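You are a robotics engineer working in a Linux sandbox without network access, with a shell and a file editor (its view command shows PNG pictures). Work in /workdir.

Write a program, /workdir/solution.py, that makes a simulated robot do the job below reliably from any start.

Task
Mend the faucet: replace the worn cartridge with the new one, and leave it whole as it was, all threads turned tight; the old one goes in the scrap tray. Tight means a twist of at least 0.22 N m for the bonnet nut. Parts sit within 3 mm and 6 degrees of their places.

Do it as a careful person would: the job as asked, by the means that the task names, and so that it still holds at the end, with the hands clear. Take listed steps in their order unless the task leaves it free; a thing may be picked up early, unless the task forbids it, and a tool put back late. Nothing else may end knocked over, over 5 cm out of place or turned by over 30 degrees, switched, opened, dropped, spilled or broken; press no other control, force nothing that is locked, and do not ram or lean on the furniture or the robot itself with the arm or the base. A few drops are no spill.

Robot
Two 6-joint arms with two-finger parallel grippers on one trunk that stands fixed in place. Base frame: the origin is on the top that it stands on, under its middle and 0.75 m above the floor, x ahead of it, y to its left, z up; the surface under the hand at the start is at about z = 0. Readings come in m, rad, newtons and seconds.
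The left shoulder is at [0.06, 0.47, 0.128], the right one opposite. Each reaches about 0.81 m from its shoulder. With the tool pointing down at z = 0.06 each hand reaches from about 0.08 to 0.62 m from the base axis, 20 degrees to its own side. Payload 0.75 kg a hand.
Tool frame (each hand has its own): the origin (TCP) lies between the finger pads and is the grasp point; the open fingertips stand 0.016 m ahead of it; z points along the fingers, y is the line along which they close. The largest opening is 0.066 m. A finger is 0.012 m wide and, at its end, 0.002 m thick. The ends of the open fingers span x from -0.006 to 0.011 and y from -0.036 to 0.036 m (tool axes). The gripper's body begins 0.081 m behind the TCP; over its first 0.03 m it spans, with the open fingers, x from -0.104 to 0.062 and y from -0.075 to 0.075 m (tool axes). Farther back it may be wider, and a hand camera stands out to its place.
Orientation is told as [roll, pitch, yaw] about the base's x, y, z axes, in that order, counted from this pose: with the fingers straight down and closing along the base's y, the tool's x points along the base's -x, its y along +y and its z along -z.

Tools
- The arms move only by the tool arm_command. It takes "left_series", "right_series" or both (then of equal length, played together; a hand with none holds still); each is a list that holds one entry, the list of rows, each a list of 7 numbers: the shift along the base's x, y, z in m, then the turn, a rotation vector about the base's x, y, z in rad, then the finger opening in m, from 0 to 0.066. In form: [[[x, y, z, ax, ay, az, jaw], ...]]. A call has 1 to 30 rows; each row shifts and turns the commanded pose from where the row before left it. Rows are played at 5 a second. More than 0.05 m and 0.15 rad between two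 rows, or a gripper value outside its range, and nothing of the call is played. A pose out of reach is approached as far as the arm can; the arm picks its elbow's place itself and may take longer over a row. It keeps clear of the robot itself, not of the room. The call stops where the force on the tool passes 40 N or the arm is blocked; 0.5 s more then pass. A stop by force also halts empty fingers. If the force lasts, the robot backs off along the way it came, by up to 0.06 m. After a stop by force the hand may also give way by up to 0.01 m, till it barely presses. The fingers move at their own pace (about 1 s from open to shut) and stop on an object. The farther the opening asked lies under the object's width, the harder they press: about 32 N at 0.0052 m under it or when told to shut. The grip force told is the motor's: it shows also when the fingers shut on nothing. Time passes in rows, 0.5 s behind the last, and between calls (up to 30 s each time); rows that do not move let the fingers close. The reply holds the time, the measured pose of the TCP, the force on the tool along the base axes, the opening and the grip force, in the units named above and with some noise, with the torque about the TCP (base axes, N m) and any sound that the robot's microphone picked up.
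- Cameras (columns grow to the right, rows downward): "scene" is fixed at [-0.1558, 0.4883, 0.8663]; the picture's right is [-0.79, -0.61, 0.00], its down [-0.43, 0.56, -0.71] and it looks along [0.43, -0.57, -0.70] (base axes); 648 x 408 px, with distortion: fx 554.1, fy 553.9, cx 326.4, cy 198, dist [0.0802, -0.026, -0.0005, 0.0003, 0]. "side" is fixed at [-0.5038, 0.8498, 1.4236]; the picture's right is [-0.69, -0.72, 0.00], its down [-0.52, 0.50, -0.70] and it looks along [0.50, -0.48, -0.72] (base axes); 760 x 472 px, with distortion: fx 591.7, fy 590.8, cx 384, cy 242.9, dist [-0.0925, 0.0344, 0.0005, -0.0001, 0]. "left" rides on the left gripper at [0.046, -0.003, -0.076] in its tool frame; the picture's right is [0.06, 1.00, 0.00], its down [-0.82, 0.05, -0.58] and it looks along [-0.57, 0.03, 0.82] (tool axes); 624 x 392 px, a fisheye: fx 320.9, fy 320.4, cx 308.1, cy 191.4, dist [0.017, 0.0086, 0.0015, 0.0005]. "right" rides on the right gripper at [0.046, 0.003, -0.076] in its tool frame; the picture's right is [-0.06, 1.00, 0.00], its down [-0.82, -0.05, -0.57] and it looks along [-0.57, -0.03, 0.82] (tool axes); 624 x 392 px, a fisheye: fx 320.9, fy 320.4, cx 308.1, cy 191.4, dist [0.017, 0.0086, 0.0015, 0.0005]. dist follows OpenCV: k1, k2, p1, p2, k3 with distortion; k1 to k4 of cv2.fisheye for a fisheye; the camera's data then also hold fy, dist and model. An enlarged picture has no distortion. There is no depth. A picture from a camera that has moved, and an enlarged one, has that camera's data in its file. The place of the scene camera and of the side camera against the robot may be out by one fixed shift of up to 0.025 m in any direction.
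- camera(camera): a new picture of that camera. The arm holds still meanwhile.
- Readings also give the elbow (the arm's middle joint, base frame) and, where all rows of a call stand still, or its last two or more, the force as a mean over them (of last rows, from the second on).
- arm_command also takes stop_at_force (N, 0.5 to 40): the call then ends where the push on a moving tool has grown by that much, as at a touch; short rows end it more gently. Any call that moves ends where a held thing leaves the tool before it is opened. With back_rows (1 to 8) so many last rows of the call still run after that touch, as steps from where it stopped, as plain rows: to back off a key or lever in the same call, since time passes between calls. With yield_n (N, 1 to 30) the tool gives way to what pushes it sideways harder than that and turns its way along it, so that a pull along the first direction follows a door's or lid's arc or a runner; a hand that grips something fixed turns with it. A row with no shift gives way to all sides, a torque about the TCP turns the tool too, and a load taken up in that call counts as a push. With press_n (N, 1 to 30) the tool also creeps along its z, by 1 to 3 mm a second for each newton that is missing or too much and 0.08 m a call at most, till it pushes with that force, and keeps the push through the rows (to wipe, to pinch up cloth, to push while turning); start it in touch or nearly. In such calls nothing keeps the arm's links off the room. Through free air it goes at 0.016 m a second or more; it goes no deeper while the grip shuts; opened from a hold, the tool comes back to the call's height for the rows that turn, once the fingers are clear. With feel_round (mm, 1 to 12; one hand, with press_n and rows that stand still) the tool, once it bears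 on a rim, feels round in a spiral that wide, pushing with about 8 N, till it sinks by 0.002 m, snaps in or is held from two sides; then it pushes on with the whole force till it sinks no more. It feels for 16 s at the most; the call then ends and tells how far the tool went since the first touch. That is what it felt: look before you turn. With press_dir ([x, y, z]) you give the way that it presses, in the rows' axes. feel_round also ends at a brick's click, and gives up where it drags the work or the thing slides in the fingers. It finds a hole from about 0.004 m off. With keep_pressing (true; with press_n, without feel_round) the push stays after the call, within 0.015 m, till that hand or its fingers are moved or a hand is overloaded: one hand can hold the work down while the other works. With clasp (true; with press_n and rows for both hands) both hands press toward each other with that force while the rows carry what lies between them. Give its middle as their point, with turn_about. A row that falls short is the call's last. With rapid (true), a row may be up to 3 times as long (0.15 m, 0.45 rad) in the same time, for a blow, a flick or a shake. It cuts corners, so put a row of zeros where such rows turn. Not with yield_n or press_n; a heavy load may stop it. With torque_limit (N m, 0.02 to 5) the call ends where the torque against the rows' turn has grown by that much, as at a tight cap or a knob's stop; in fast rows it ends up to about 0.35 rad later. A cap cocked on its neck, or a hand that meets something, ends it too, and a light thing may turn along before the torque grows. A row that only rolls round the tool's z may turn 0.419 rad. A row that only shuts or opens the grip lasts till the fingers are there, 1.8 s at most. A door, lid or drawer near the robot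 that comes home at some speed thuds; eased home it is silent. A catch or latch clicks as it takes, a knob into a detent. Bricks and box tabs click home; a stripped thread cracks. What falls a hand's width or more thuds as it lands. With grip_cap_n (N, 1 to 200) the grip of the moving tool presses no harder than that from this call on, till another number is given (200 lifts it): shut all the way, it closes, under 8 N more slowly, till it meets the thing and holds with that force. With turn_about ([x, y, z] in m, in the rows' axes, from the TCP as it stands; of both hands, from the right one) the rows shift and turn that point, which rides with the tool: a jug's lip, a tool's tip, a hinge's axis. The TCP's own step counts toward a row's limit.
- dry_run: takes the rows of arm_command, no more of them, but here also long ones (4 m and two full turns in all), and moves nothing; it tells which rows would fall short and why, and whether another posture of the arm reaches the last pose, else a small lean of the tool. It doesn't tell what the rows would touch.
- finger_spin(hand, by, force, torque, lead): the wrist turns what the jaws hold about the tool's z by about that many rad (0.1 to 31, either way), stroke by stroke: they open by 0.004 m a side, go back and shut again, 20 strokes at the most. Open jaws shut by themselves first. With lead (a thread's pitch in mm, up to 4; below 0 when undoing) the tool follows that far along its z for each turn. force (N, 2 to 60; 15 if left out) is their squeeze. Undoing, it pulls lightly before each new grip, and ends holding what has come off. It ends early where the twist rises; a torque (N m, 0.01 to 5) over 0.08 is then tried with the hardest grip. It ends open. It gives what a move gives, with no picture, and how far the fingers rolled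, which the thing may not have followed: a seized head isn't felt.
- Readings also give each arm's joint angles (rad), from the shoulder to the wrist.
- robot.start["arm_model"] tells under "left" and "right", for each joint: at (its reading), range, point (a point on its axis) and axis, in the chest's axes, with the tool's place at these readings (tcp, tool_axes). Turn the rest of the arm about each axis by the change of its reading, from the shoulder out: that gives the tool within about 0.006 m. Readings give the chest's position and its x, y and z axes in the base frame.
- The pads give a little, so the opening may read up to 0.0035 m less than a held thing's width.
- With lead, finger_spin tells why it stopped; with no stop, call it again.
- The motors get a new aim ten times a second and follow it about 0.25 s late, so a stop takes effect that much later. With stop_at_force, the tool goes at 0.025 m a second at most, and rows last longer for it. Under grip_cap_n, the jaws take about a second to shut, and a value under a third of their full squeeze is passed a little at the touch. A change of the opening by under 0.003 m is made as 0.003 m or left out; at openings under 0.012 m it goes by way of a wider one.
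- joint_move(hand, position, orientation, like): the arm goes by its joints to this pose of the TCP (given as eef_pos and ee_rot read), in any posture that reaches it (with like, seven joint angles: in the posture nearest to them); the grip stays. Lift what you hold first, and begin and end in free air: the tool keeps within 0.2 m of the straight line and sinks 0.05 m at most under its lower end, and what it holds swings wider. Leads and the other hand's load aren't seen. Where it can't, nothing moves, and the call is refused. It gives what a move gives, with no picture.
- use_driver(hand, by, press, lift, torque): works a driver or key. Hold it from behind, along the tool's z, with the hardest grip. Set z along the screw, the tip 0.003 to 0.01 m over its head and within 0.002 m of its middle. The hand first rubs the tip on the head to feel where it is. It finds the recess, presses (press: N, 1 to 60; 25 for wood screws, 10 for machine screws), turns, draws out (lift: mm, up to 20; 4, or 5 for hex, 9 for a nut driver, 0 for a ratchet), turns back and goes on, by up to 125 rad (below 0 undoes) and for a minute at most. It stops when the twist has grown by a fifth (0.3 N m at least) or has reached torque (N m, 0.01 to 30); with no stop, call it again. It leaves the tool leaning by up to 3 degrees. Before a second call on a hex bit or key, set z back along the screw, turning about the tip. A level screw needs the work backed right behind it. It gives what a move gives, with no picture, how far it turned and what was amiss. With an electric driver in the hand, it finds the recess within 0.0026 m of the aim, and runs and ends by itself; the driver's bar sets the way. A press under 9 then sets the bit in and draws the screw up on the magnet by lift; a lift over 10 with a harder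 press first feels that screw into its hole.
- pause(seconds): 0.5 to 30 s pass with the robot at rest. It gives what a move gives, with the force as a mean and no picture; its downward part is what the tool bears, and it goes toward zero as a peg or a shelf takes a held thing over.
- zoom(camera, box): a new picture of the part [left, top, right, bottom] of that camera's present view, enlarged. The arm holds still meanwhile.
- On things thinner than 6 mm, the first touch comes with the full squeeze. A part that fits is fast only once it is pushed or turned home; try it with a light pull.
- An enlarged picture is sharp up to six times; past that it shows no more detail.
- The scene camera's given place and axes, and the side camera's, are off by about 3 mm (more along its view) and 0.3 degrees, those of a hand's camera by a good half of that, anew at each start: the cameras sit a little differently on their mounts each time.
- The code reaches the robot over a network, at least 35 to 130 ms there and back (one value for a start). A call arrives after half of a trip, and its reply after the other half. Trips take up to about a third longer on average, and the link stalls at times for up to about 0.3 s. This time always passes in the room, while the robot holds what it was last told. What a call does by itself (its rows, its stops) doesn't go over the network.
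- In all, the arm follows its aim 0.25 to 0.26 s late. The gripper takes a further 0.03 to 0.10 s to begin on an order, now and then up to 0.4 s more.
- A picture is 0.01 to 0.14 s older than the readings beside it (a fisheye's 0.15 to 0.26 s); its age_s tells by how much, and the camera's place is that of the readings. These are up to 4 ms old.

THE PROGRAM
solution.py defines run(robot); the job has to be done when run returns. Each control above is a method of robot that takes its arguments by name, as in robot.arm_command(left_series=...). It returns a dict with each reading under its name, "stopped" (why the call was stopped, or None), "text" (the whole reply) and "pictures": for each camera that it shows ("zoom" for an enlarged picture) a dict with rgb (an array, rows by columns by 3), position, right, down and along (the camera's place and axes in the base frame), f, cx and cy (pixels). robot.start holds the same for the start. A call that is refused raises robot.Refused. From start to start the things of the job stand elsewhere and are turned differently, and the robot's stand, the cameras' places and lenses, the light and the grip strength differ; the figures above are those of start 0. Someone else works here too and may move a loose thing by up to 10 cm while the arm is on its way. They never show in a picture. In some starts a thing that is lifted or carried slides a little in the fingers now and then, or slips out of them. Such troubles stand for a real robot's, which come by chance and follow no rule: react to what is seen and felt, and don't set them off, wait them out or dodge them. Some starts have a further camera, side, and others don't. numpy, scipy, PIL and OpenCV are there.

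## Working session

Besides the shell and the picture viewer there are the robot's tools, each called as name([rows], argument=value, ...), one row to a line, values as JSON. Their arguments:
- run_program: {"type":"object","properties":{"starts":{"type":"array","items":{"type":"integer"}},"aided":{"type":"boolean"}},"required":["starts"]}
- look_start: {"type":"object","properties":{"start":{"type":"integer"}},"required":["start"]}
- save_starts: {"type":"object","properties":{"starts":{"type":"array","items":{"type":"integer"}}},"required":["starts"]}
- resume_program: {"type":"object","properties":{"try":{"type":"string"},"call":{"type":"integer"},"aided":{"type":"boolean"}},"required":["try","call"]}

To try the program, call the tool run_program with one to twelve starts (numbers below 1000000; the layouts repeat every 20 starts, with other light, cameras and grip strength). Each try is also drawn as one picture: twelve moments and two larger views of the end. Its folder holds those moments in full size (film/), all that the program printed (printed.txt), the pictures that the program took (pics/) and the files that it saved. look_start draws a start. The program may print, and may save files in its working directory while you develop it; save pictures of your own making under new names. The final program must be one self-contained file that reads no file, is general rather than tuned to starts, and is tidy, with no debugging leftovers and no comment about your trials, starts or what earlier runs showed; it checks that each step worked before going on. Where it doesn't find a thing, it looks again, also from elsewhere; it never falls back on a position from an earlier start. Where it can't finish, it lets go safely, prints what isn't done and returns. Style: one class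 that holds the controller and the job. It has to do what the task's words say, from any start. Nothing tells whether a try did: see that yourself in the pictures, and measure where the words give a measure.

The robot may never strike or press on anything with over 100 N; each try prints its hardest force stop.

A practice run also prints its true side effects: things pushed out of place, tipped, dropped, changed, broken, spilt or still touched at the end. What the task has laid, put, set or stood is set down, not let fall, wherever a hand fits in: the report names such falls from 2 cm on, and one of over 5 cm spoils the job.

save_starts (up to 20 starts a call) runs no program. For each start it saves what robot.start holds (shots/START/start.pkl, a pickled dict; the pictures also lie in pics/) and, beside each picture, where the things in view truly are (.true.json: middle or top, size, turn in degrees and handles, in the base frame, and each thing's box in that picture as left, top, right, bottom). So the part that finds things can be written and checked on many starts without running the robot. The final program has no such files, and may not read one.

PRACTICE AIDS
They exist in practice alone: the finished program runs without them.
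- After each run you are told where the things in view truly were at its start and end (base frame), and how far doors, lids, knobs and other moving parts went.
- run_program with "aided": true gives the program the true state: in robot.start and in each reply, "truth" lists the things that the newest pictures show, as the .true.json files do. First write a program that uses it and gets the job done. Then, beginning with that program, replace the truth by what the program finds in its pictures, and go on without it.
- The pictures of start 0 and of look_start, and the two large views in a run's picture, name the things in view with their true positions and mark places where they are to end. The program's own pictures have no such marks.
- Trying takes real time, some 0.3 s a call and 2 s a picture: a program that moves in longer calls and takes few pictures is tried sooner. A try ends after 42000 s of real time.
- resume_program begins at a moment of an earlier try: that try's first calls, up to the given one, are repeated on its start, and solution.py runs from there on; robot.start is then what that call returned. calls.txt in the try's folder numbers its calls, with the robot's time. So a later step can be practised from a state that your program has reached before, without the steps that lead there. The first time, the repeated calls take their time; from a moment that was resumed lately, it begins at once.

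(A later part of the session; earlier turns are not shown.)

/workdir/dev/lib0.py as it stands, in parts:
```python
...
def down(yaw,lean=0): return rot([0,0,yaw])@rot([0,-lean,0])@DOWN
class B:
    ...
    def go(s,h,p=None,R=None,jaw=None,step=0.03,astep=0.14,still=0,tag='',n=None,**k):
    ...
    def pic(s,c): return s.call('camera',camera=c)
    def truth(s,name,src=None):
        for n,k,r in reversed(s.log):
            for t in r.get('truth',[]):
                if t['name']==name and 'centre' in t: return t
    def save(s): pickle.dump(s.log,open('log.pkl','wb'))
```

View /workdir/m1.png

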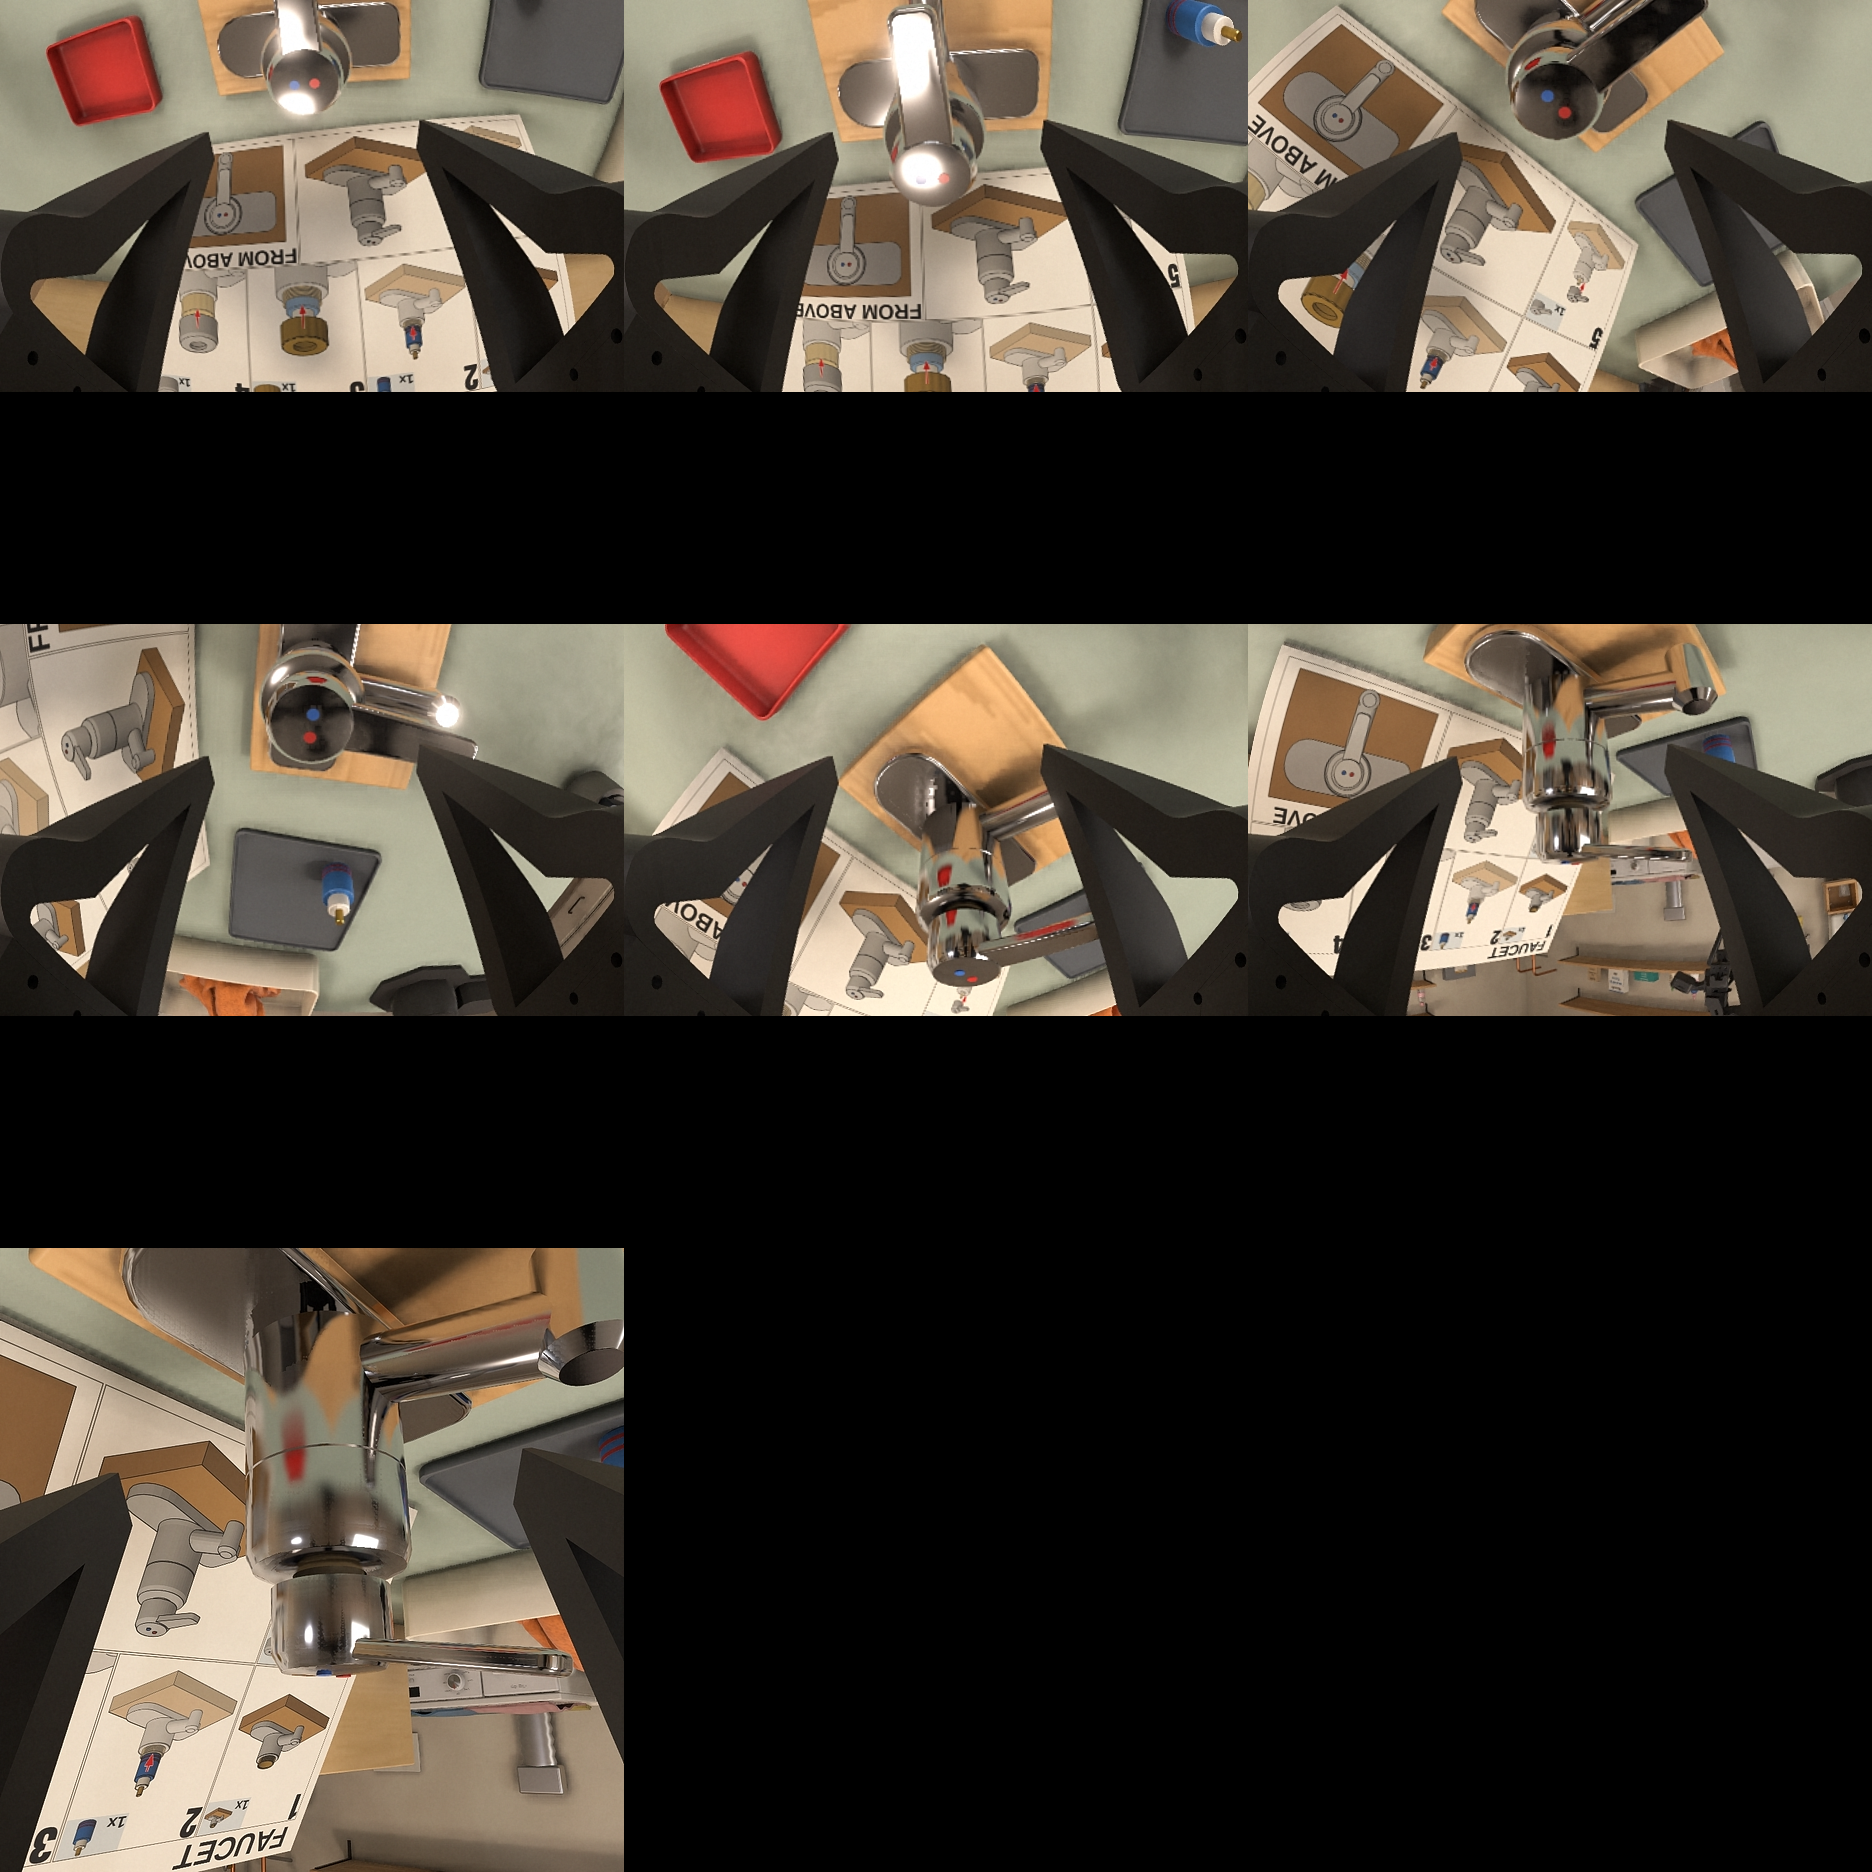

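```bash
cd /workdir; cat > dev/kin.py <<'E'
import numpy as np, pickle, cv2
from scipy.spatial.transform import Rotation as Ro
np.set_printoptions(precision=4,suppress=True,linewidth=200)
DOWN=np.diag([-1.,1,-1])
def rot(v): return Ro.from_rotvec(v).as_matrix()
def rv(R): return Ro.from_matrix(R).as_rotvec()
J=[0,1,3,4,5,6]
class Kin:
    def __init__(s,start,h):
        m=start['arm_model'][h]; c=np.array([0,0,0.128])
        s.at=np.array(m['at'])[J]; s.ax=np.array(m['axis'])[J]; s.ax/=np.linalg.norm(s.ax,axis=1)[:,None]; s.pt=np.array(m['point'])[J]+c
        s.tcp=np.array(m['tcp'])+c; s.R=Ro.from_matrix(np.array(m['tool_axes']).T).as_matrix()
    def fk(s,q,jac=False):
        R=np.eye(3); t=np.zeros(3); A=[];P=[]
        for a,p,d in zip(s.ax,s.pt,q-s.at):
            A.append(R@a);P.append(R@p+t)
            r=rot(a*d); t=t+R@(p-r@p); R=R@r
        p=R@s.tcp+t
        if jac: return p,R@s.R,np.vstack([np.cross(A,p-np.array(P)).T,np.array(A).T])
        return p,R@s.R
    def ik(s,p,R,q):
        q=np.array(q,float)
        for i in range(30):
            a,A,Jm=s.fk(q,True); e=np.r_[p-a,rv(R@A.T)]
            if np.abs(e).max()<1e-7: break
            q+=np.linalg.solve(Jm.T@Jm+1e-7*np.eye(6),Jm.T@e)
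        return q
def pose(r,h): return np.array(r[h+'_eef_pos']),Ro.from_euler('xyz',r[h+'_ee_rot']).as_matrix()@DOWN
E
python3 - <<'E'
import sys; sys.path.insert(0,'dev')
from kin import *
L=pickle.load(open('runs/003_start0/log.pkl','rb'))
h='right';K=Kin(L[0][2],h)
c,C=pose(L[0][2],h)
for i,(n,k,r) in enumerate(L):
    if n=='camera' and i<3: print(r.keys(), r['truth'][0], r['text'])
    if n!='arm_command': continue
    for row in k[h+'_series'][0]: c=c+row[:3]; C=rot(row[3:6])@C
    q=np.array(r[h+'_joint angles'])[J]; p,R=K.fk(q); P,RR=pose(r,h)
    qc=K.ik(c,C,q); qm=K.ik(P,RR,q)
    print(i,((p-P)*1000).round(1),'qc',qc.round(3),'qm-qc',((qm-qc)*1000).round(1), 'F',r[h+'_ft_force'])
E
```

```text
1 [ 0.2 -0.   0.3] qc [0.906 0.58  0.673 0.001 1.888 0.905] qm-qc [ 3.2 -1.8 10.6 -1.9 -6.4  0.6] F [-9.8, -12.4, -8.0]
dict_keys(['stopped', 'text', 'taken', 'truth', 'pictures']) {'name': 'spare faucet', 'centre': [0.339, -0.077, 0.05], 'size': [0.18, 0.149, 0.1], 'yaw': -90.0, 'tilt': 0, 'foot_top_z': [0.0, 0.1]} taken
3 [ 0.1 -0.   0.2] qc [0.906 0.58  0.673 0.001 1.888 0.905] qm-qc [ 2.8 -2.2 10.9 -1.3 -7.1  0.4] F [-9.3, -11.7, -7.6]
4 [0.3 0.2 0.3] qc [0.906 0.58  0.673 0.001 1.888 0.905] qm-qc [ 2.9 -1.7 10.  -1.3 -6.7  0.5] F [-8.9, -10.5, -5.9]
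5 [ 0.1 -0.1  0.4] qc [0.903 0.589 0.659 0.001 1.895 0.902] qm-qc [ 6.2 -3.6 14.4 -1.9 -8.4  3.6] F [-9.9, -11.7, -7.7]
6 [ 0.   0.  -0.1] qc [0.9   0.598 0.643 0.001 1.902 0.899] qm-qc [ 6.1 -3.1 15.3 -1.9 -9.9  7.5] F [-9.9, -12.4, -7.1]
7 [ 0.4 -0.3  0.2] qc [0.897 0.607 0.627 0.001 1.909 0.896] qm-qc [ 6.2 -5.  16.6 -2.  -9.3  7.6] F [-9.6, -12.8, -6.9]
8 [0.5 0.  0.5] qc [0.893 0.616 0.61  0.001 1.916 0.893] qm-qc [  4.4  -8.4  23.8  -3.  -15.1   5.5] F [-9.8, -12.5, -7.8]
9 [ 0.2 -0.3 -0.2] qc [0.89  0.626 0.593 0.001 1.924 0.89 ] qm-qc [ 7.1 -6.8 18.8 -2.  -9.7  6.4] F [-10.7, -11.6, -7.7]
10 [-0.2 -0.  -0.3] qc [0.887 0.636 0.574 0.001 1.932 0.887] qm-qc [  7.2  -4.4  16.8  -2.  -10.1   6.5] F [-10.5, -13.3, -7.7]
11 [-0.1  0.2 -1. ] qc [0.89  0.626 0.593 0.001 1.924 0.89 ] qm-qc [ 4.5  6.5  5.  -3.  -4.8  3.5] F [4.6, 6.0, 4.5]
12 [-0.1  0.2  0.5] qc [0.893 0.616 0.61  0.001 1.916 0.893] qm-qc [ 1.1 14.6  9.9 -2.4 -5.8  0.2] F [10.9, 12.3, 6.3]
13 [ 0.2 -0.1  0.1] qc [0.897 0.607 0.627 0.001 1.909 0.896] qm-qc [-1.1 21.  11.2 -2.6 -9.9 -0. ] F [12.5, 15.5, 6.3]
14 [-0.4  0.5 -0.2] qc [0.9   0.598 0.643 0.001 1.902 0.899] qm-qc [ 0.5 22.2 10.4 -3.8 -8.6  1.2] F [13.2, 15.3, 6.4]
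15 [0.1 0.1 0.2] qc [0.903 0.589 0.659 0.001 1.895 0.902] qm-qc [ 1.1 23.3  6.3 -2.4 -7.2  2.3] F [12.8, 16.4, 7.8]
16 [-0.3  0.5  0. ] qc [0.906 0.58  0.673 0.001 1.888 0.905] qm-qc [-1.2 25.9  5.  -2.  -5.7  0.1] F [12.7, 16.7, 7.5]
17 [-0.1  0.6 -0.3] qc [0.906 0.574 0.695 0.001 1.873 0.905] qm-qc [ -0.5  16.5  18.3  -3.6 -10.9   0.4] F [12.5, 15.8, 7.8]
18 [-0.3  0.4  0.3] qc [0.906 0.568 0.716 0.001 1.858 0.905] qm-qc [-0.5 21.  12.7 -3.6 -9.8  0.4] F [12.4, 14.4, 6.4]
19 [-0.4  0.1 -0. ] qc [0.906 0.563 0.735 0.001 1.844 0.905] qm-qc [-0.3 26.2  4.8 -3.6 -7.   0.7] F [12.8, 14.7, 6.5]
20 [0.1 0.7 0. ] qc [0.906 0.558 0.754 0.001 1.83  0.905] qm-qc [ -0.2  19.   15.4  -3.6 -10.5   0.8] F [11.4, 15.0, 6.5]
21 [-0.1  0.1  0.1] qc [0.906 0.553 0.772 0.001 1.816 0.905] qm-qc [-0.2 18.  14.1 -2.3 -9.7  1.1] F [12.5, 13.7, 5.4]
22 [0.  0.3 0.2] qc [0.906 0.549 0.79  0.001 1.803 0.905] qm-qc [-0.4 20.7  6.7 -2.3 -5.   1. ] F [12.0, 15.4, 5.8]
23 [-0.2  0.1 -0.2] qc [0.906 0.553 0.772 0.001 1.816 0.905] qm-qc [-0.1 19.4 14.9 -3.2 -7.5  1.1] F [-0.2, 0.2, -4.7]
24 [-0.4 -0.1 -0.5] qc [0.906 0.558 0.754 0.001 1.83  0.905] qm-qc [-0.6 12.7 14.7 -1.9 -7.2  0.9] F [-2.3, -3.8, -5.0]
25 [-0.2 -0.  -0. ] qc [0.906 0.563 0.735 0.001 1.844 0.905] qm-qc [ -0.2   8.4  21.1  -2.9 -11.3   1.1] F [-3.8, -4.9, -5.4]
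26 [ 0.1  0.1 -0.1] qc [0.906 0.568 0.716 0.001 1.858 0.905] qm-qc [  0.3   1.9  27.7  -3.2 -14.2   1.4] F [-5.0, -6.3, -5.4]
27 [0.1 0.  0.3] qc [0.906 0.574 0.695 0.001 1.873 0.905] qm-qc [  0.4  -4.   24.4  -2.8 -13.6   1.5] F [-6.9, -9.6, -6.2]
28 [0.  0.1 0.2] qc [0.906 0.58  0.673 0.001 1.888 0.905] qm-qc [  0.1  -9.   24.5  -2.8 -13.7   1.3] F [-10.2, -12.0, -7.5]
29 [0.3 0.  0.1] qc [0.955 0.448 0.998 0.001 1.696 0.954] qm-qc [ 4.  19.7  8.8 -3.9 -5.6  2.5] F [9.6, 13.7, 3.0]
31 [ 0.5 -0.5 -0.1] qc [0.906 0.536 0.853 0.    1.753 0.005] qm-qc [ -2.8  -8.8  26.   10.2 -15.3   3.9] F [-9.7, -10.9, -5.7]
33 [ 0.1 -0.4 -0.6] qc [ 0.906  0.536  0.854 -0.001  1.753 -0.895] qm-qc [-5.   6.7 -2.8 18.4 12.3 -2.7] F [-8.7, -11.0, -6.0]
35 [-0.1  0.4  0.2] qc [ 0.885  0.128  1.638  0.     1.376 -0.016] qm-qc [ -5.7  12.4  -3.2  11.8   7.1 -13.9] F [6.3, 7.5, 1.3]
37 [ 0.   0.2 -0.4] qc [ 0.878 -0.219  2.241  0.035  0.42  -0.05 ] qm-qc [ -7.    2.3   3.7  40.6   7.2 -38.6] F [5.5, 5.5, 0.8]
```

```bash
cd /workdir; cat > dev/e2.py <<'E'
def run(robot):
    b=B(robot)
    f=np.array(b.truth('trim dome')['centre'])
    h='right' if f[1]<0 else 'left'; sg=1 if h=='right' else -1
    o='left' if h=='right' else 'right'
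    try:
        b.go(o,[0.3,sg*0.33,0.28],down(0))
        T=np.array([f[0],f[1],0.205])
        for yaw in (0,0.45,0.9,-0.45):
            b.go(h,T,down(sg*yaw),still=2); b.pic(h)
        for d in ([0.03,0,0],[-0.03,0,0],[0,0.03,0],[0,-0.03,0],[0,0,0.03],[0,0,-0.015]):
            b.go(h,T+d,down(sg*0.3))
            b.go(h,T,down(sg*0.3),still=2); b.pic(h)
        for w in ([0.1,0,0],[-0.1,0,0],[0,0.1,0],[0,-0.1,0],[0,0,0.2],[0,0,-0.2]):
            b.go(h,T,rot(w)@down(sg*0.3),still=2); b.pic(h)
            b.go(h,T,down(sg*0.3),still=2); b.pic(h)
        for d,yaw,lean in (([-0.05,0,0.03],0,0),([-0.1,0,0.03],0,0),([-0.1,-0.1,0.03],0.3,0),([-0.08,-0.12,-0.05],0.3,0),([-0.08,-0.14,-0.12],0.3,0),([-0.1,-0.2,-0.12],0.5,0),([-0.1,-0.12,-0.05],0.6,0.4),([-0.1,-0.12,0.03],0.3,0.3),([-0.05,0,0.03],0,0.3),([-0.0,0,0.03],0,-0.2)):
            b.go(h,T+np.array(d)*[1,sg,1],down(sg*yaw,lean),still=2); b.pic(h)
        for c in ('scene','side'):
            b.pic(c)
    finally: b.save()
E
cat dev/lib0.py dev/e2.py > solution.py; python3 -c "import cv2,scipy,numpy;print(cv2.__version__,scipy.__version__,numpy.__version__, hasattr(cv2,'SIFT_create'))"; pip list 2>/dev/null | head -30
```

```text
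4.12.0 1.16.1 2.3.5 True
```

run_program(starts=[0,13,4], aided=true)

```text
start 0: the program ran to its end; ended at 58 s after 73 calls; force stops 0; side effects: none; picture: runs/004_start0/film.png
truly, at the start (base frame, m): spare faucet middle [0.339, -0.077, 0.05], turned -90.0 degrees; new cartridge middle [0.307, 0.145, 0.042], turned 156.0 degrees; trim dome middle [0.368, -0.077, 0.105], turned -90.0 degrees; mixer lever middle [0.342, -0.077, 0.144], turned -90.0 degrees; scrap tray top [0.368, -0.296, 0.004], turned -90.0 degrees; orange t-shirt middle [0.436, 0.453, 0.036], its own corners (two of the hem, then the upper outer ends) [[0.44, 0.374, 0.005], [0.432, 0.446, 0.005], [0.534, 0.502, 0.005], [0.359, 0.398, 0.005]], the middle of its top edge [0.459, 0.537, 0.009], 21% lying open; washing tub middle [0.445, 0.45, 0.035], turned -90.0 degrees; scrap tray middle [0.368, -0.296, 0.013], turned -90.0 degrees; faucet leaflet middle [0.566, -0.048, 0.133], turned -87.0 degrees; parts tray middle [0.351, 0.206, 0.005], turned -94.0 degrees
truly, at the end (base frame, m): spare faucet middle [0.339, -0.077, 0.05], turned -90.0 degrees; new cartridge middle [0.307, 0.145, 0.042], turned 156.0 degrees; trim dome middle [0.368, -0.077, 0.105], turned -90.0 degrees; mixer lever middle [0.342, -0.077, 0.144], turned -90.0 degrees; scrap tray top [0.368, -0.296, 0.004], turned -90.0 degrees; faucet leaflet middle [0.566, -0.048, 0.133], turned -87.0 degrees; orange t-shirt middle [0.436, 0.453, 0.036], its own corners (two of the hem, then the upper outer ends) [[0.44, 0.374, 0.005], [0.432, 0.446, 0.005], [0.534, 0.502, 0.005], [0.359, 0.398, 0.005]], the middle of its top edge [0.459, 0.537, 0.009], 21% lying open; parts tray middle [0.351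, 0.206, 0.005], turned -94.0 degrees; scrap tray middle [0.368, -0.296, 0.013], turned -90.0 degrees; washing tub middle [0.445, 0.45, 0.035], turned -90.0 degrees
] F=[-9.5, -11.5, -6.0] T=[0.12, -0.2, -0.06] o=0.066 g=0.0 st=None
 38  t=32.3 p=[368.2 -75.1 192.6] e=[  0.2   1.9 -12.4] rerr=[-0.99  1.07  0.01] F=[10.9, 13.4, 5.4] T=[-0.14, 0.16, 0.04] o=0.066 g=0.0 st=None
 40  t=33.6 p=[368.4 -75.2 193.5] e=[  0.4   1.8 -11.5] rerr=[-0.81  0.98  0.16] F=[7.9, 11.5, 3.9] T=[-0.08, 0.16, -0.02] o=0.066 g=0.1 st=None
 42  t=34.9 p=[365.5 -77.7 203.1] e=[-2.5 -0.7 -1.9] rerr=[-0.14  0.08  0.  ] F=[-7.5, -10.4, -5.6] T=[0.13, -0.19, -0.02] o=0.066 g=0.0 st=None
 44  t=36.3 p=[365.4 -77.4 203.3] e=[-2.6 -0.4 -1.7] rerr=[ 0.17  0.29 -0.06] F=[-6.9, -7.1, -4.0] T=[0.06, -0.13, 0.0] o=0.066 g=0.2 st=None
 46  t=37.8 p=[365.9 -77.5 202.9] e=[-2.1 -0.5 -2.1] rerr=[0.02 0.31 0.29] F=[-9.2, -10.9, -6.7] T=[0.1, -0.19, 0.0] o=0.066 g=0.1 st=None
 48  t=39.2 p=[367.5 -77.6 202.9] e=[-0.5 -0.6 -2.1] rerr=[-0.1  -0.13  0.29] F=[1.7, 1.9, 2.7] T=[-0.12, 0.22, 0.04] o=0.066 g=0.0 st=None
 50  t=40.7 p=[366.8 -77.7 202.9] e=[-1.2 -0.7 -2.1] rerr=[-0.14  0.08 -0.29] F=[-7.7, -10.0, -4.8] T=[0.17, -0.08, -0.01] o=0.066 g=0.1 st=None
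 52  t=42.3 p=[319.5 -73.  224.5] e=[  1.5   4.  -10.5] rerr=[-0.57  0.4   0.4 ] F=[8.7, 12.9, 3.8] T=[0.25, -0.05, 0.02] o=0.066 g=0.0 st=None
 54  t=43.8 p=[270.6 -74.1 227. ] e=[ 2.6  2.9 -8. ] rerr=[-0.92  0.28  0.4 ] F=[6.8, 11.7, 3.4] T=[-0.15, 0.15, 0.0] o=0.066 g=0.1 st=None
 56  t=45.6 p=[ 268.4 -174.9  231.3] e=[ 0.4  2.1 -3.7] rerr=[-0.75  0.31 -0.17] F=[6.6, 8.4, 4.4] T=[-0.23, 0.1, -0.04] o=0.066 g=0.1 st=None
 58  t=47.3 p=[ 286.9 -196.3  157. ] e=[-1.1  0.7  2. ] rerr=[ 0.32 -0.44  0.  ] F=[0.8, 1.6, 3.4] T=[-0.19, 0.09, -0.02] o=0.066 g=0.0 st=None
 60  t=49.0 p=[ 286.4 -216.3   88.8] e=[-1.6  0.7  3.8] rerr=[ 0.43 -0.41  0.12] F=[0.9, 1.7, 3.3] T=[-0.22, 0.12, 0.07] o=0.066 g=0.1 st=None
 62  t=50.6 p=[ 267.2 -277.2   83.6] e=[-0.8 -0.2 -1.4] rerr=[0.16 0.54 0.06] F=[4.7, 5.6, -0.6] T=[-0.2, 0.12, -0.01] o=0.066 g=0.1 st=None
 64  t=52.5 p=[ 265.  -200.2  147.4] e=[-3.  -3.2 -7.6] rerr=[-0.94  1.09  0.05] F=[-0.4, 0.6, -3.4] T=[-0.16, 0.16, -0.05] o=0.066 g=0.1 st=None
 66  t=54.1 p=[ 266.8 -198.4  232.3] e=[-1.2 -1.4 -2.7] rerr=[0.1  0.03 0.43] F=[-3.4, -6.2, -4.3] T=[0.14, -0.15, 0.03] o=0.066 g=0.0 st=None
 68  t=56.2 p=[318.8 -77.5 233.4] e=[ 0.8 -0.5 -1.6] rerr=[-0.27 -0.23  0.32] F=[-4.4, -9.6, -4.5] T=[0.18, -0.12, 0.05] o=0.066 g=0.1 st=None
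 70  t=58.1 p=[367.9 -76.8 233.9] e=[-0.1  0.2 -1.1] rerr=[-0.11 -0.34 -0.21] F=[-5.6, -7.4, -2.7] T=[0.14, -0.17, -0.03] o=0.066 g=0.0 st=None

start 13: the program ran to its end; ended at 58 s after 73 calls; force stops 0; side effects: none; picture: runs/004_start13/film.png
truly, at the start (base frame, m): spare faucet middle [0.258, 0.019, 0.05], turned -76.0 degrees; new cartridge middle [0.249, 0.211, 0.042], turned 27.0 degrees; trim dome middle [0.287, 0.027, 0.105], turned -76.0 degrees; mixer lever middle [0.261, 0.02, 0.144], turned -76.0 degrees; scrap tray top [0.25, -0.245, 0.004], turned -55.0 degrees; faucet leaflet middle [0.481, 0.028, 0.133], turned -93.0 degrees; scrap tray middle [0.25, -0.245, 0.013], turned -55.0 degrees; parts tray middle [0.264, 0.251, 0.005], turned -92.0 degrees
truly, at the end (base frame, m): spare faucet middle [0.258, 0.019, 0.05], turned -76.0 degrees; new cartridge middle [0.249, 0.211, 0.042], turned 27.0 degrees; trim dome middle [0.287, 0.027, 0.105], turned -76.0 degrees; mixer lever middle [0.261, 0.02, 0.144], turned -76.0 degrees; scrap tray top [0.25, -0.245, 0.004], turned -55.0 degrees; faucet leaflet middle [0.481, 0.028, 0.133], turned -93.0 degrees; scrap tray middle [0.25, -0.245, 0.013], turned -55.0 degrees; parts tray middle [0.264, 0.251, 0.005], turned -92.0 degrees
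] rerr=[-0.23 -0.08  0.04] F=[-6.5, 11.9, -5.6] T=[-0.15, -0.21, 0.05] o=0.066 g=0.0 st=None
 38  t=31.6 p=[286.8  27.1 194.2] e=[ -0.2   0.1 -10.8] rerr=[ 0.82  0.89 -0.35] F=[8.1, -14.2, 4.7] T=[0.21, 0.14, -0.02] o=0.066 g=0.0 st=None
 40  t=32.9 p=[287.3  27.6 195.7] e=[ 0.3  0.6 -9.3] rerr=[ 0.74  0.76 -0.28] F=[2.3, -5.4, -1.5] T=[-0.14, -0.01, -0.03] o=0.066 g=0.0 st=None
 42  t=34.1 p=[285.   29.  205.1] e=[-2.   2.   0.1] rerr=[ 0.    0.   -0.23] F=[-2.8, 5.4, -1.6] T=[0.03, -0.04, 0.01] o=0.066 g=0.0 st=None
 44  t=35.6 p=[285.2  28.4 204.5] e=[-1.8  1.4 -0.5] rerr=[ 0.01  0.11 -0.17] F=[-5.7, 11.4, -5.1] T=[-0.21, -0.03, 0.0] o=0.066 g=0.0 st=None
 46  t=37.0 p=[285.3  28.4 204.5] e=[-1.7  1.4 -0.5] rerr=[0.02 0.05 0.17] F=[-2.8, 5.2, -1.5] T=[-0.05, 0.03, -0.01] o=0.066 g=0.0 st=None
 48  t=38.5 p=[285.1  28.2 204.4] e=[-1.9  1.2 -0.6] rerr=[-0.21  0.44 -0.17] F=[-1.5, 2.4, -0.9] T=[0.09, 0.01, 0.0] o=0.066 g=0.0 st=None
 50  t=39.9 p=[286.1  28.6 204.3] e=[-0.9  1.6 -0.7] rerr=[-0.04  0.25 -0.29] F=[-1.6, 4.0, -1.1] T=[-0.01, 0.06, -0.07] o=0.066 g=0.0 st=None
 52  t=41.6 p=[237.4  25.3 226.5] e=[ 0.4 -1.7 -8.5] rerr=[ 1.03  0.22 -0.58] F=[5.8, -14.9, 5.3] T=[0.19, 0.03, 0.0] o=0.066 g=0.0 st=None
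 54  t=43.0 p=[187.9  22.1 227.9] e=[ 0.9 -4.9 -7.1] rerr=[ 0.97  0.11 -0.29] F=[4.3, -14.5, 5.3] T=[0.21, 0.14, -0.03] o=0.066 g=0.0 st=None
 56  t=44.9 p=[187.2 127.  233.4] e=[ 0.2  0.  -1.6] rerr=[ 0.54  0.01 -0.12] F=[2.1, -8.0, 4.0] T=[0.23, 0.05, 0.0] o=0.066 g=0.1 st=None
 58  t=46.6 p=[204.7 149.2 155.1] e=[-2.3  2.2  0.1] rerr=[ 0.25  0.04 -0.11] F=[2.3, -7.5, 0.9] T=[0.24, 0.04, 0.0] o=0.066 g=0.0 st=None
 60  t=48.2 p=[203.7 169.   89.8] e=[-3.3  2.   4.8] rerr=[-0.66 -0.39 -0.23] F=[0.1, -0.9, 3.3] T=[0.27, 0.07, -0.02] o=0.066 g=0.1 st=None
 62  t=49.9 p=[185.4 229.7  84.8] e=[-1.6  2.7 -0.2] rerr=[-0.11  0.39 -0.11] F=[2.1, -7.0, 0.2] T=[0.2, 0.16, 0.1] o=0.066 g=0.0 st=None
 64  t=51.7 p=[184.5 155.2 152.8] e=[-2.5  8.2 -2.2] rerr=[ 0.85  0.39 -0.32] F=[-0.8, 1.9, -2.4] T=[0.11, 0.09, 0.04] o=0.066 g=0.0 st=None
 66  t=53.4 p=[185.1 151.3 236.2] e=[-1.9  4.3  1.2] rerr=[-0.07 -0.22 -0.63] F=[-0.3, 4.8, -2.9] T=[-0.17, -0.09, -0.08] o=0.066 g=0.0 st=None
 68  t=55.4 p=[236.1  26.8 234.5] e=[-0.9 -0.2 -0.5] rerr=[ 0.11 -0.17 -0.77] F=[-3.2, 11.0, -6.0] T=[-0.23, 0.0, -0.08] o=0.066 g=0.1 st=None
 70  t=57.3 p=[286.6  28.5 234.8] e=[-0.4  1.5 -0.2] rerr=[-0.17 -0.29  0.26] F=[-8.4, 13.8, -7.5] T=[-0.19, -0.17, 0.1] o=0.066 g=0.0 st=None

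start 4: the program ran to its end; ended at 59 s after 73 calls; force stops 0; side effects: none; picture: runs/004_start4/film.png
truly, at the start (base frame, m): spare faucet middle [0.283, -0.082, 0.05], turned -78.0 degrees; new cartridge middle [0.379, 0.125, 0.042], turned 130.0 degrees; trim dome middle [0.312, -0.076, 0.105], turned -78.0 degrees; mixer lever middle [0.286, -0.082, 0.144], turned -78.0 degrees; scrap tray top [0.308, -0.305, 0.004], turned -84.0 degrees; scrap tray middle [0.308, -0.305, 0.013], turned -84.0 degrees; parts tray middle [0.358, 0.204, 0.005], turned -92.0 degrees; faucet leaflet middle [0.577, -0.095, 0.133], turned -89.0 degrees
truly, at the end (base frame, m): spare faucet middle [0.283, -0.082, 0.05], turned -78.0 degrees; new cartridge middle [0.379, 0.125, 0.042], turned 130.0 degrees; trim dome middle [0.312, -0.076, 0.105], turned -78.0 degrees; mixer lever middle [0.286, -0.082, 0.144], turned -78.0 degrees; scrap tray top [0.308, -0.305, 0.004], turned -84.0 degrees; faucet leaflet middle [0.577, -0.095, 0.133], turned -89.0 degrees; orange t-shirt middle [0.436, 0.453, 0.036], its own corners (two of the hem, then the upper outer ends) [[0.44, 0.374, 0.005], [0.432, 0.446, 0.005], [0.534, 0.502, 0.005], [0.359, 0.398, 0.005]], the middle of its top edge [0.459, 0.537, 0.009], 21% lying open; parts tray middle [0.358, 0.204, 0.005], turned -92.0 degrees; scrap tray middle [0.308, -0.305, 0.013], turned -84.0 degrees; washing tub middle [0.445, 0.45, 0.035], turned -90.0 degrees
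] F=[-7.0, -8.7, -4.0] T=[0.1, -0.21, -0.04] o=0.066 g=0.0 st=None
 38  t=33.3 p=[312.  -73.8 195. ] e=[  0.    2.2 -10. ] rerr=[-1.01  0.53  0.41] F=[8.4, 11.6, 3.4] T=[-0.14, 0.17, 0.01] o=0.066 g=0.0 st=None
 40  t=34.5 p=[311.8 -73.8 194.7] e=[ -0.2   2.2 -10.3] rerr=[-1.01  0.49  0.36] F=[6.4, 11.6, 3.5] T=[-0.14, 0.18, 0.01] o=0.066 g=0.0 st=None
 42  t=35.8 p=[311.1 -77.  203.4] e=[-0.9 -1.  -1.6] rerr=[-0.08 -0.14  0.11] F=[-4.4, -7.5, -1.9] T=[0.05, -0.15, -0.03] o=0.066 g=0.1 st=None
 44  t=37.2 p=[311.2 -76.8 203.4] e=[-0.8 -0.8 -1.6] rerr=[-0.07 -0.1  -0.46] F=[-3.0, -4.3, -0.4] T=[-0.18, 0.03, -0.07] o=0.066 g=0.1 st=None
 46  t=38.7 p=[311.2 -76.7 203.4] e=[-0.8 -0.7 -1.6] rerr=[-0.04 -0.25  0.29] F=[0.1, -0.5, 1.4] T=[-0.08, 0.07, -0.02] o=0.066 g=0.0 st=None
 48  t=40.2 p=[311.1 -76.7 203.2] e=[-0.9 -0.7 -1.8] rerr=[-0.39 -0.16  0.29] F=[-2.0, -1.2, 0.8] T=[-0.14, 0.1, 0.01] o=0.066 g=0.0 st=None
 50  t=41.6 p=[311.1 -76.5 203.1] e=[-0.9 -0.5 -1.9] rerr=[-0.38 -0.12 -0.17] F=[-2.4, -4.1, -0.6] T=[-0.1, 0.04, -0.01] o=0.066 g=0.0 st=None
 52  t=43.2 p=[264.7 -72.5 224.6] e=[  2.7   3.5 -10.4] rerr=[-1.09 -0.12  0.4 ] F=[5.2, 10.9, 2.0] T=[0.26, 0.03, 0.01] o=0.066 g=0.2 st=None
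 54  t=44.7 p=[211.8 -74.4 227. ] e=[-0.2  1.6 -8. ] rerr=[-1.32 -0.18  0.51] F=[4.1, 11.1, 3.9] T=[-0.18, 0.18, 0.0] o=0.066 g=0.0 st=None
 56  t=46.6 p=[ 212.6 -175.3  233.1] e=[ 0.6  0.7 -1.9] rerr=[-0.69 -0.09 -0.17] F=[3.8, 7.5, 2.9] T=[-0.15, 0.07, 0.0] o=0.066 g=0.0 st=None
 58  t=48.2 p=[ 231.  -196.1  157.9] e=[-1.  -0.1  2.9] rerr=[ 0.04 -0.53 -0.12] F=[1.7, 2.2, 2.6] T=[-0.17, 0.04, -0.02] o=0.066 g=0.1 st=None
 60  t=49.9 p=[ 231.1 -217.    91. ] e=[-0.9 -1.   6. ] rerr=[ 0.4  -0.72 -0.11] F=[0.4, 1.0, 3.9] T=[-0.14, 0.05, 0.03] o=0.066 g=0.1 st=None
 62  t=51.5 p=[ 210.9 -277.    86.1] e=[-1.1 -1.   1.1] rerr=[ 0.01 -0.26 -0.23] F=[4.7, 5.6, -0.6] T=[0.06, -0.13, 0.06] o=0.066 g=0.0 st=None
 64  t=53.4 p=[ 209.5 -200.6  148.9] e=[-2.5 -4.6 -6.1] rerr=[-0.91  0.48  0.26] F=[0.4, 1.2, -2.8] T=[-0.05, 0.09, -0.06] o=0.066 g=0.1 st=None
 66  t=55.1 p=[ 211.  -197.3  233.8] e=[-1.  -1.3 -1.2] rerr=[-0.18 -0.35  0.2 ] F=[-1.4, -5.5, -4.4] T=[0.13, -0.13, 0.07] o=0.066 g=0.0 st=None
 68  t=57.1 p=[260.4 -76.5 233.2] e=[-1.6 -0.5 -1.8] rerr=[-0.38 -0.29  0.17] F=[-2.6, -8.4, -5.3] T=[0.2, 0.03, 0.07] o=0.066 g=0.1 st=None
 70  t=59.0 p=[312.  -76.9 233.5] e=[ 0.  -0.9 -1.5] rerr=[-0.51 -0.57 -0.3 ] F=[-6.9, -9.9, -5.7] T=[0.09, -0.2, -0.03] o=0.066 g=0.1 st=None
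```

```bash
cd /workdir; cat >> dev/kin.py <<'E'
class Cam:
    def __init__(s,p):
        s.p=np.array(p['position'],float); s.R=Ro.from_matrix(np.array([p['right'],p['down'],p['along']]).T).as_matrix()
        s.f=np.array([p['f'],p.get('fy',p['f'])]); s.c=np.array([p['cx'],p['cy']]); s.d=p.get('dist'); s.m=p.get('model'); s.rgb=p.get('rgb')
    def px(s,X):
        x=X[...,:2]/X[...,2:]
        if s.m=='fisheye':
            r=np.linalg.norm(X[...,:2],axis=-1,keepdims=True)+1e-12; t=np.arctan2(r,X[...,2:]); k=s.d
            x=X[...,:2]/r*t*(1+k[0]*t**2+k[1]*t**4+k[2]*t**6+k[3]*t**8)
        elif s.m:
            k=s.d; r2=(x**2).sum(-1,keepdims=True); a,b=x[...,:1],x[...,1:]
            x=x*(1+k[0]*r2+k[1]*r2**2+k[4]*r2**3)+np.concatenate([2*k[2]*a*b+k[3]*(r2+2*a*a),k[2]*(r2+2*b*b)+2*k[3]*a*b],-1)
        return x*s.f+s.c
    def proj(s,P,p=None,R=None):
        return s.px((np.asarray(P,float)-(s.p if p is None else p))@(s.R if R is None else R))
    def ray(s,uv):
        uv=np.asarray(uv,float).reshape(-1,1,2); K=np.array([[s.f[0],0,s.c[0]],[0,s.f[1],s.c[1]],[0,0,1]])
        if s.m=='fisheye': x=cv2.fisheye.undistortPoints(uv,K,np.array(s.d,float))
        else: x=cv2.undistortPoints(uv,K,np.array(s.d if s.m else [0.]*5))
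        x=np.c_[x.reshape(-1,2),np.ones(len(x))]
        return (x/np.linalg.norm(x,axis=1)[:,None])@s.R.T
    def onz(s,uv,z):
        d=s.ray(uv); return s.p+d*((z-s.p[2])/d[:,2:])
def load(f):
    import json
    j=json.load(open(f[:-4]+'.json')); j['rgb']=cv2.imread(f)[...,::-1].copy(); return Cam(j)
E
python3 - <<'E'
import sys; sys.path.insert(0,'dev')
from kin import *
c=load('runs/002_start0/pics/001_zoom.png')
print(c.onz([[137,181],[407,8]],0.265), c.onz([[289,400],[505,203]],0.0))
c=load('runs/002_start0/pics/006_zoom.png')
print(c.onz([[284,67],[278,72],[290,62]],0.162))
for z in (0.018,0.02,0.025): print(c.onz([[141,281],[333,404],[517,207]],z))
print(c.onz([[143,309],[516,232]],0))
c=load('runs/002_start0/pics/008_zoom.png')
print(c.onz([[289,97]],0.08))
E
```

```text
[[ 0.5971  0.1809  0.265 ]
 [ 0.6143 -0.2301  0.265 ]] [[ 0.4575  0.1716  0.    ]
 [ 0.4739 -0.2419 -0.    ]]
[[ 0.3558 -0.0515  0.162 ]
 [ 0.3558 -0.0466  0.162 ]
 [ 0.3558 -0.0565  0.162 ]]
[[ 0.4092  0.0255  0.018 ]
 [ 0.265   0.0255  0.018 ]
 [ 0.2694 -0.154   0.018 ]]
[[ 0.4079  0.0266  0.02  ]
 [ 0.264   0.0265  0.02  ]
 [ 0.2684 -0.1525  0.02  ]]
[[ 0.4045  0.0293  0.025 ]
 [ 0.2616  0.0293  0.025 ]
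 [ 0.2659 -0.1487  0.025 ]]
[[ 0.4055  0.0305  0.    ]
 [ 0.267  -0.1506  0.    ]]
[[0.3018 0.1613 0.08  ]]
```

```bash
cd /workdir; cat > dev/leaf.py <<'E'
from kin import *
from scipy.optimize import least_squares
W,H=0.42,0.323; S=2000
c=load('/workdir/runs/002_start0/pics/001_zoom.png')
def template():
    src=np.float32([[137,180.5],[406.5,7.5],[505.5,203],[289,400]]); dst=np.float32([[0,0],[W*S,0],[W*S,H*S],[0,H*S]])
    M=cv2.getPerspectiveTransform(src,dst)
    T=cv2.warpPerspective(c.rgb,M,(int(W*S),int(H*S)),flags=cv2.INTER_CUBIC).astype(np.float32)
    # sharper parts
    vv,uu=np.mgrid[:int(H*S),:int(W*S)]
    q=cv2.perspectiveTransform(np.dstack([uu,vv]).reshape(-1,1,2).astype(np.float32),np.linalg.inv(M))
    d=c.ray(q)
    for k in (2,3,4,5):
        z=load(f'/workdir/runs/002_start0/pics/00{k}_zoom.png'); uv=z.proj(z.p+d).reshape(*uu.shape,2).astype(np.float32)
        ok=(uv[...,0]>2)&(uv[...,0]<645)&(uv[...,1]>2)&(uv[...,1]<408)
        T[ok]=cv2.remap(z.rgb,uv[...,0],uv[...,1],cv2.INTER_CUBIC)[ok]
    return T.astype(np.uint8)
if __name__=='__main__':
    cv2.imwrite('/workdir/dev/tmpl.png',template()[...,::-1])
E
cd dev; python3 leaf.py
```

```text
(no output)
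```

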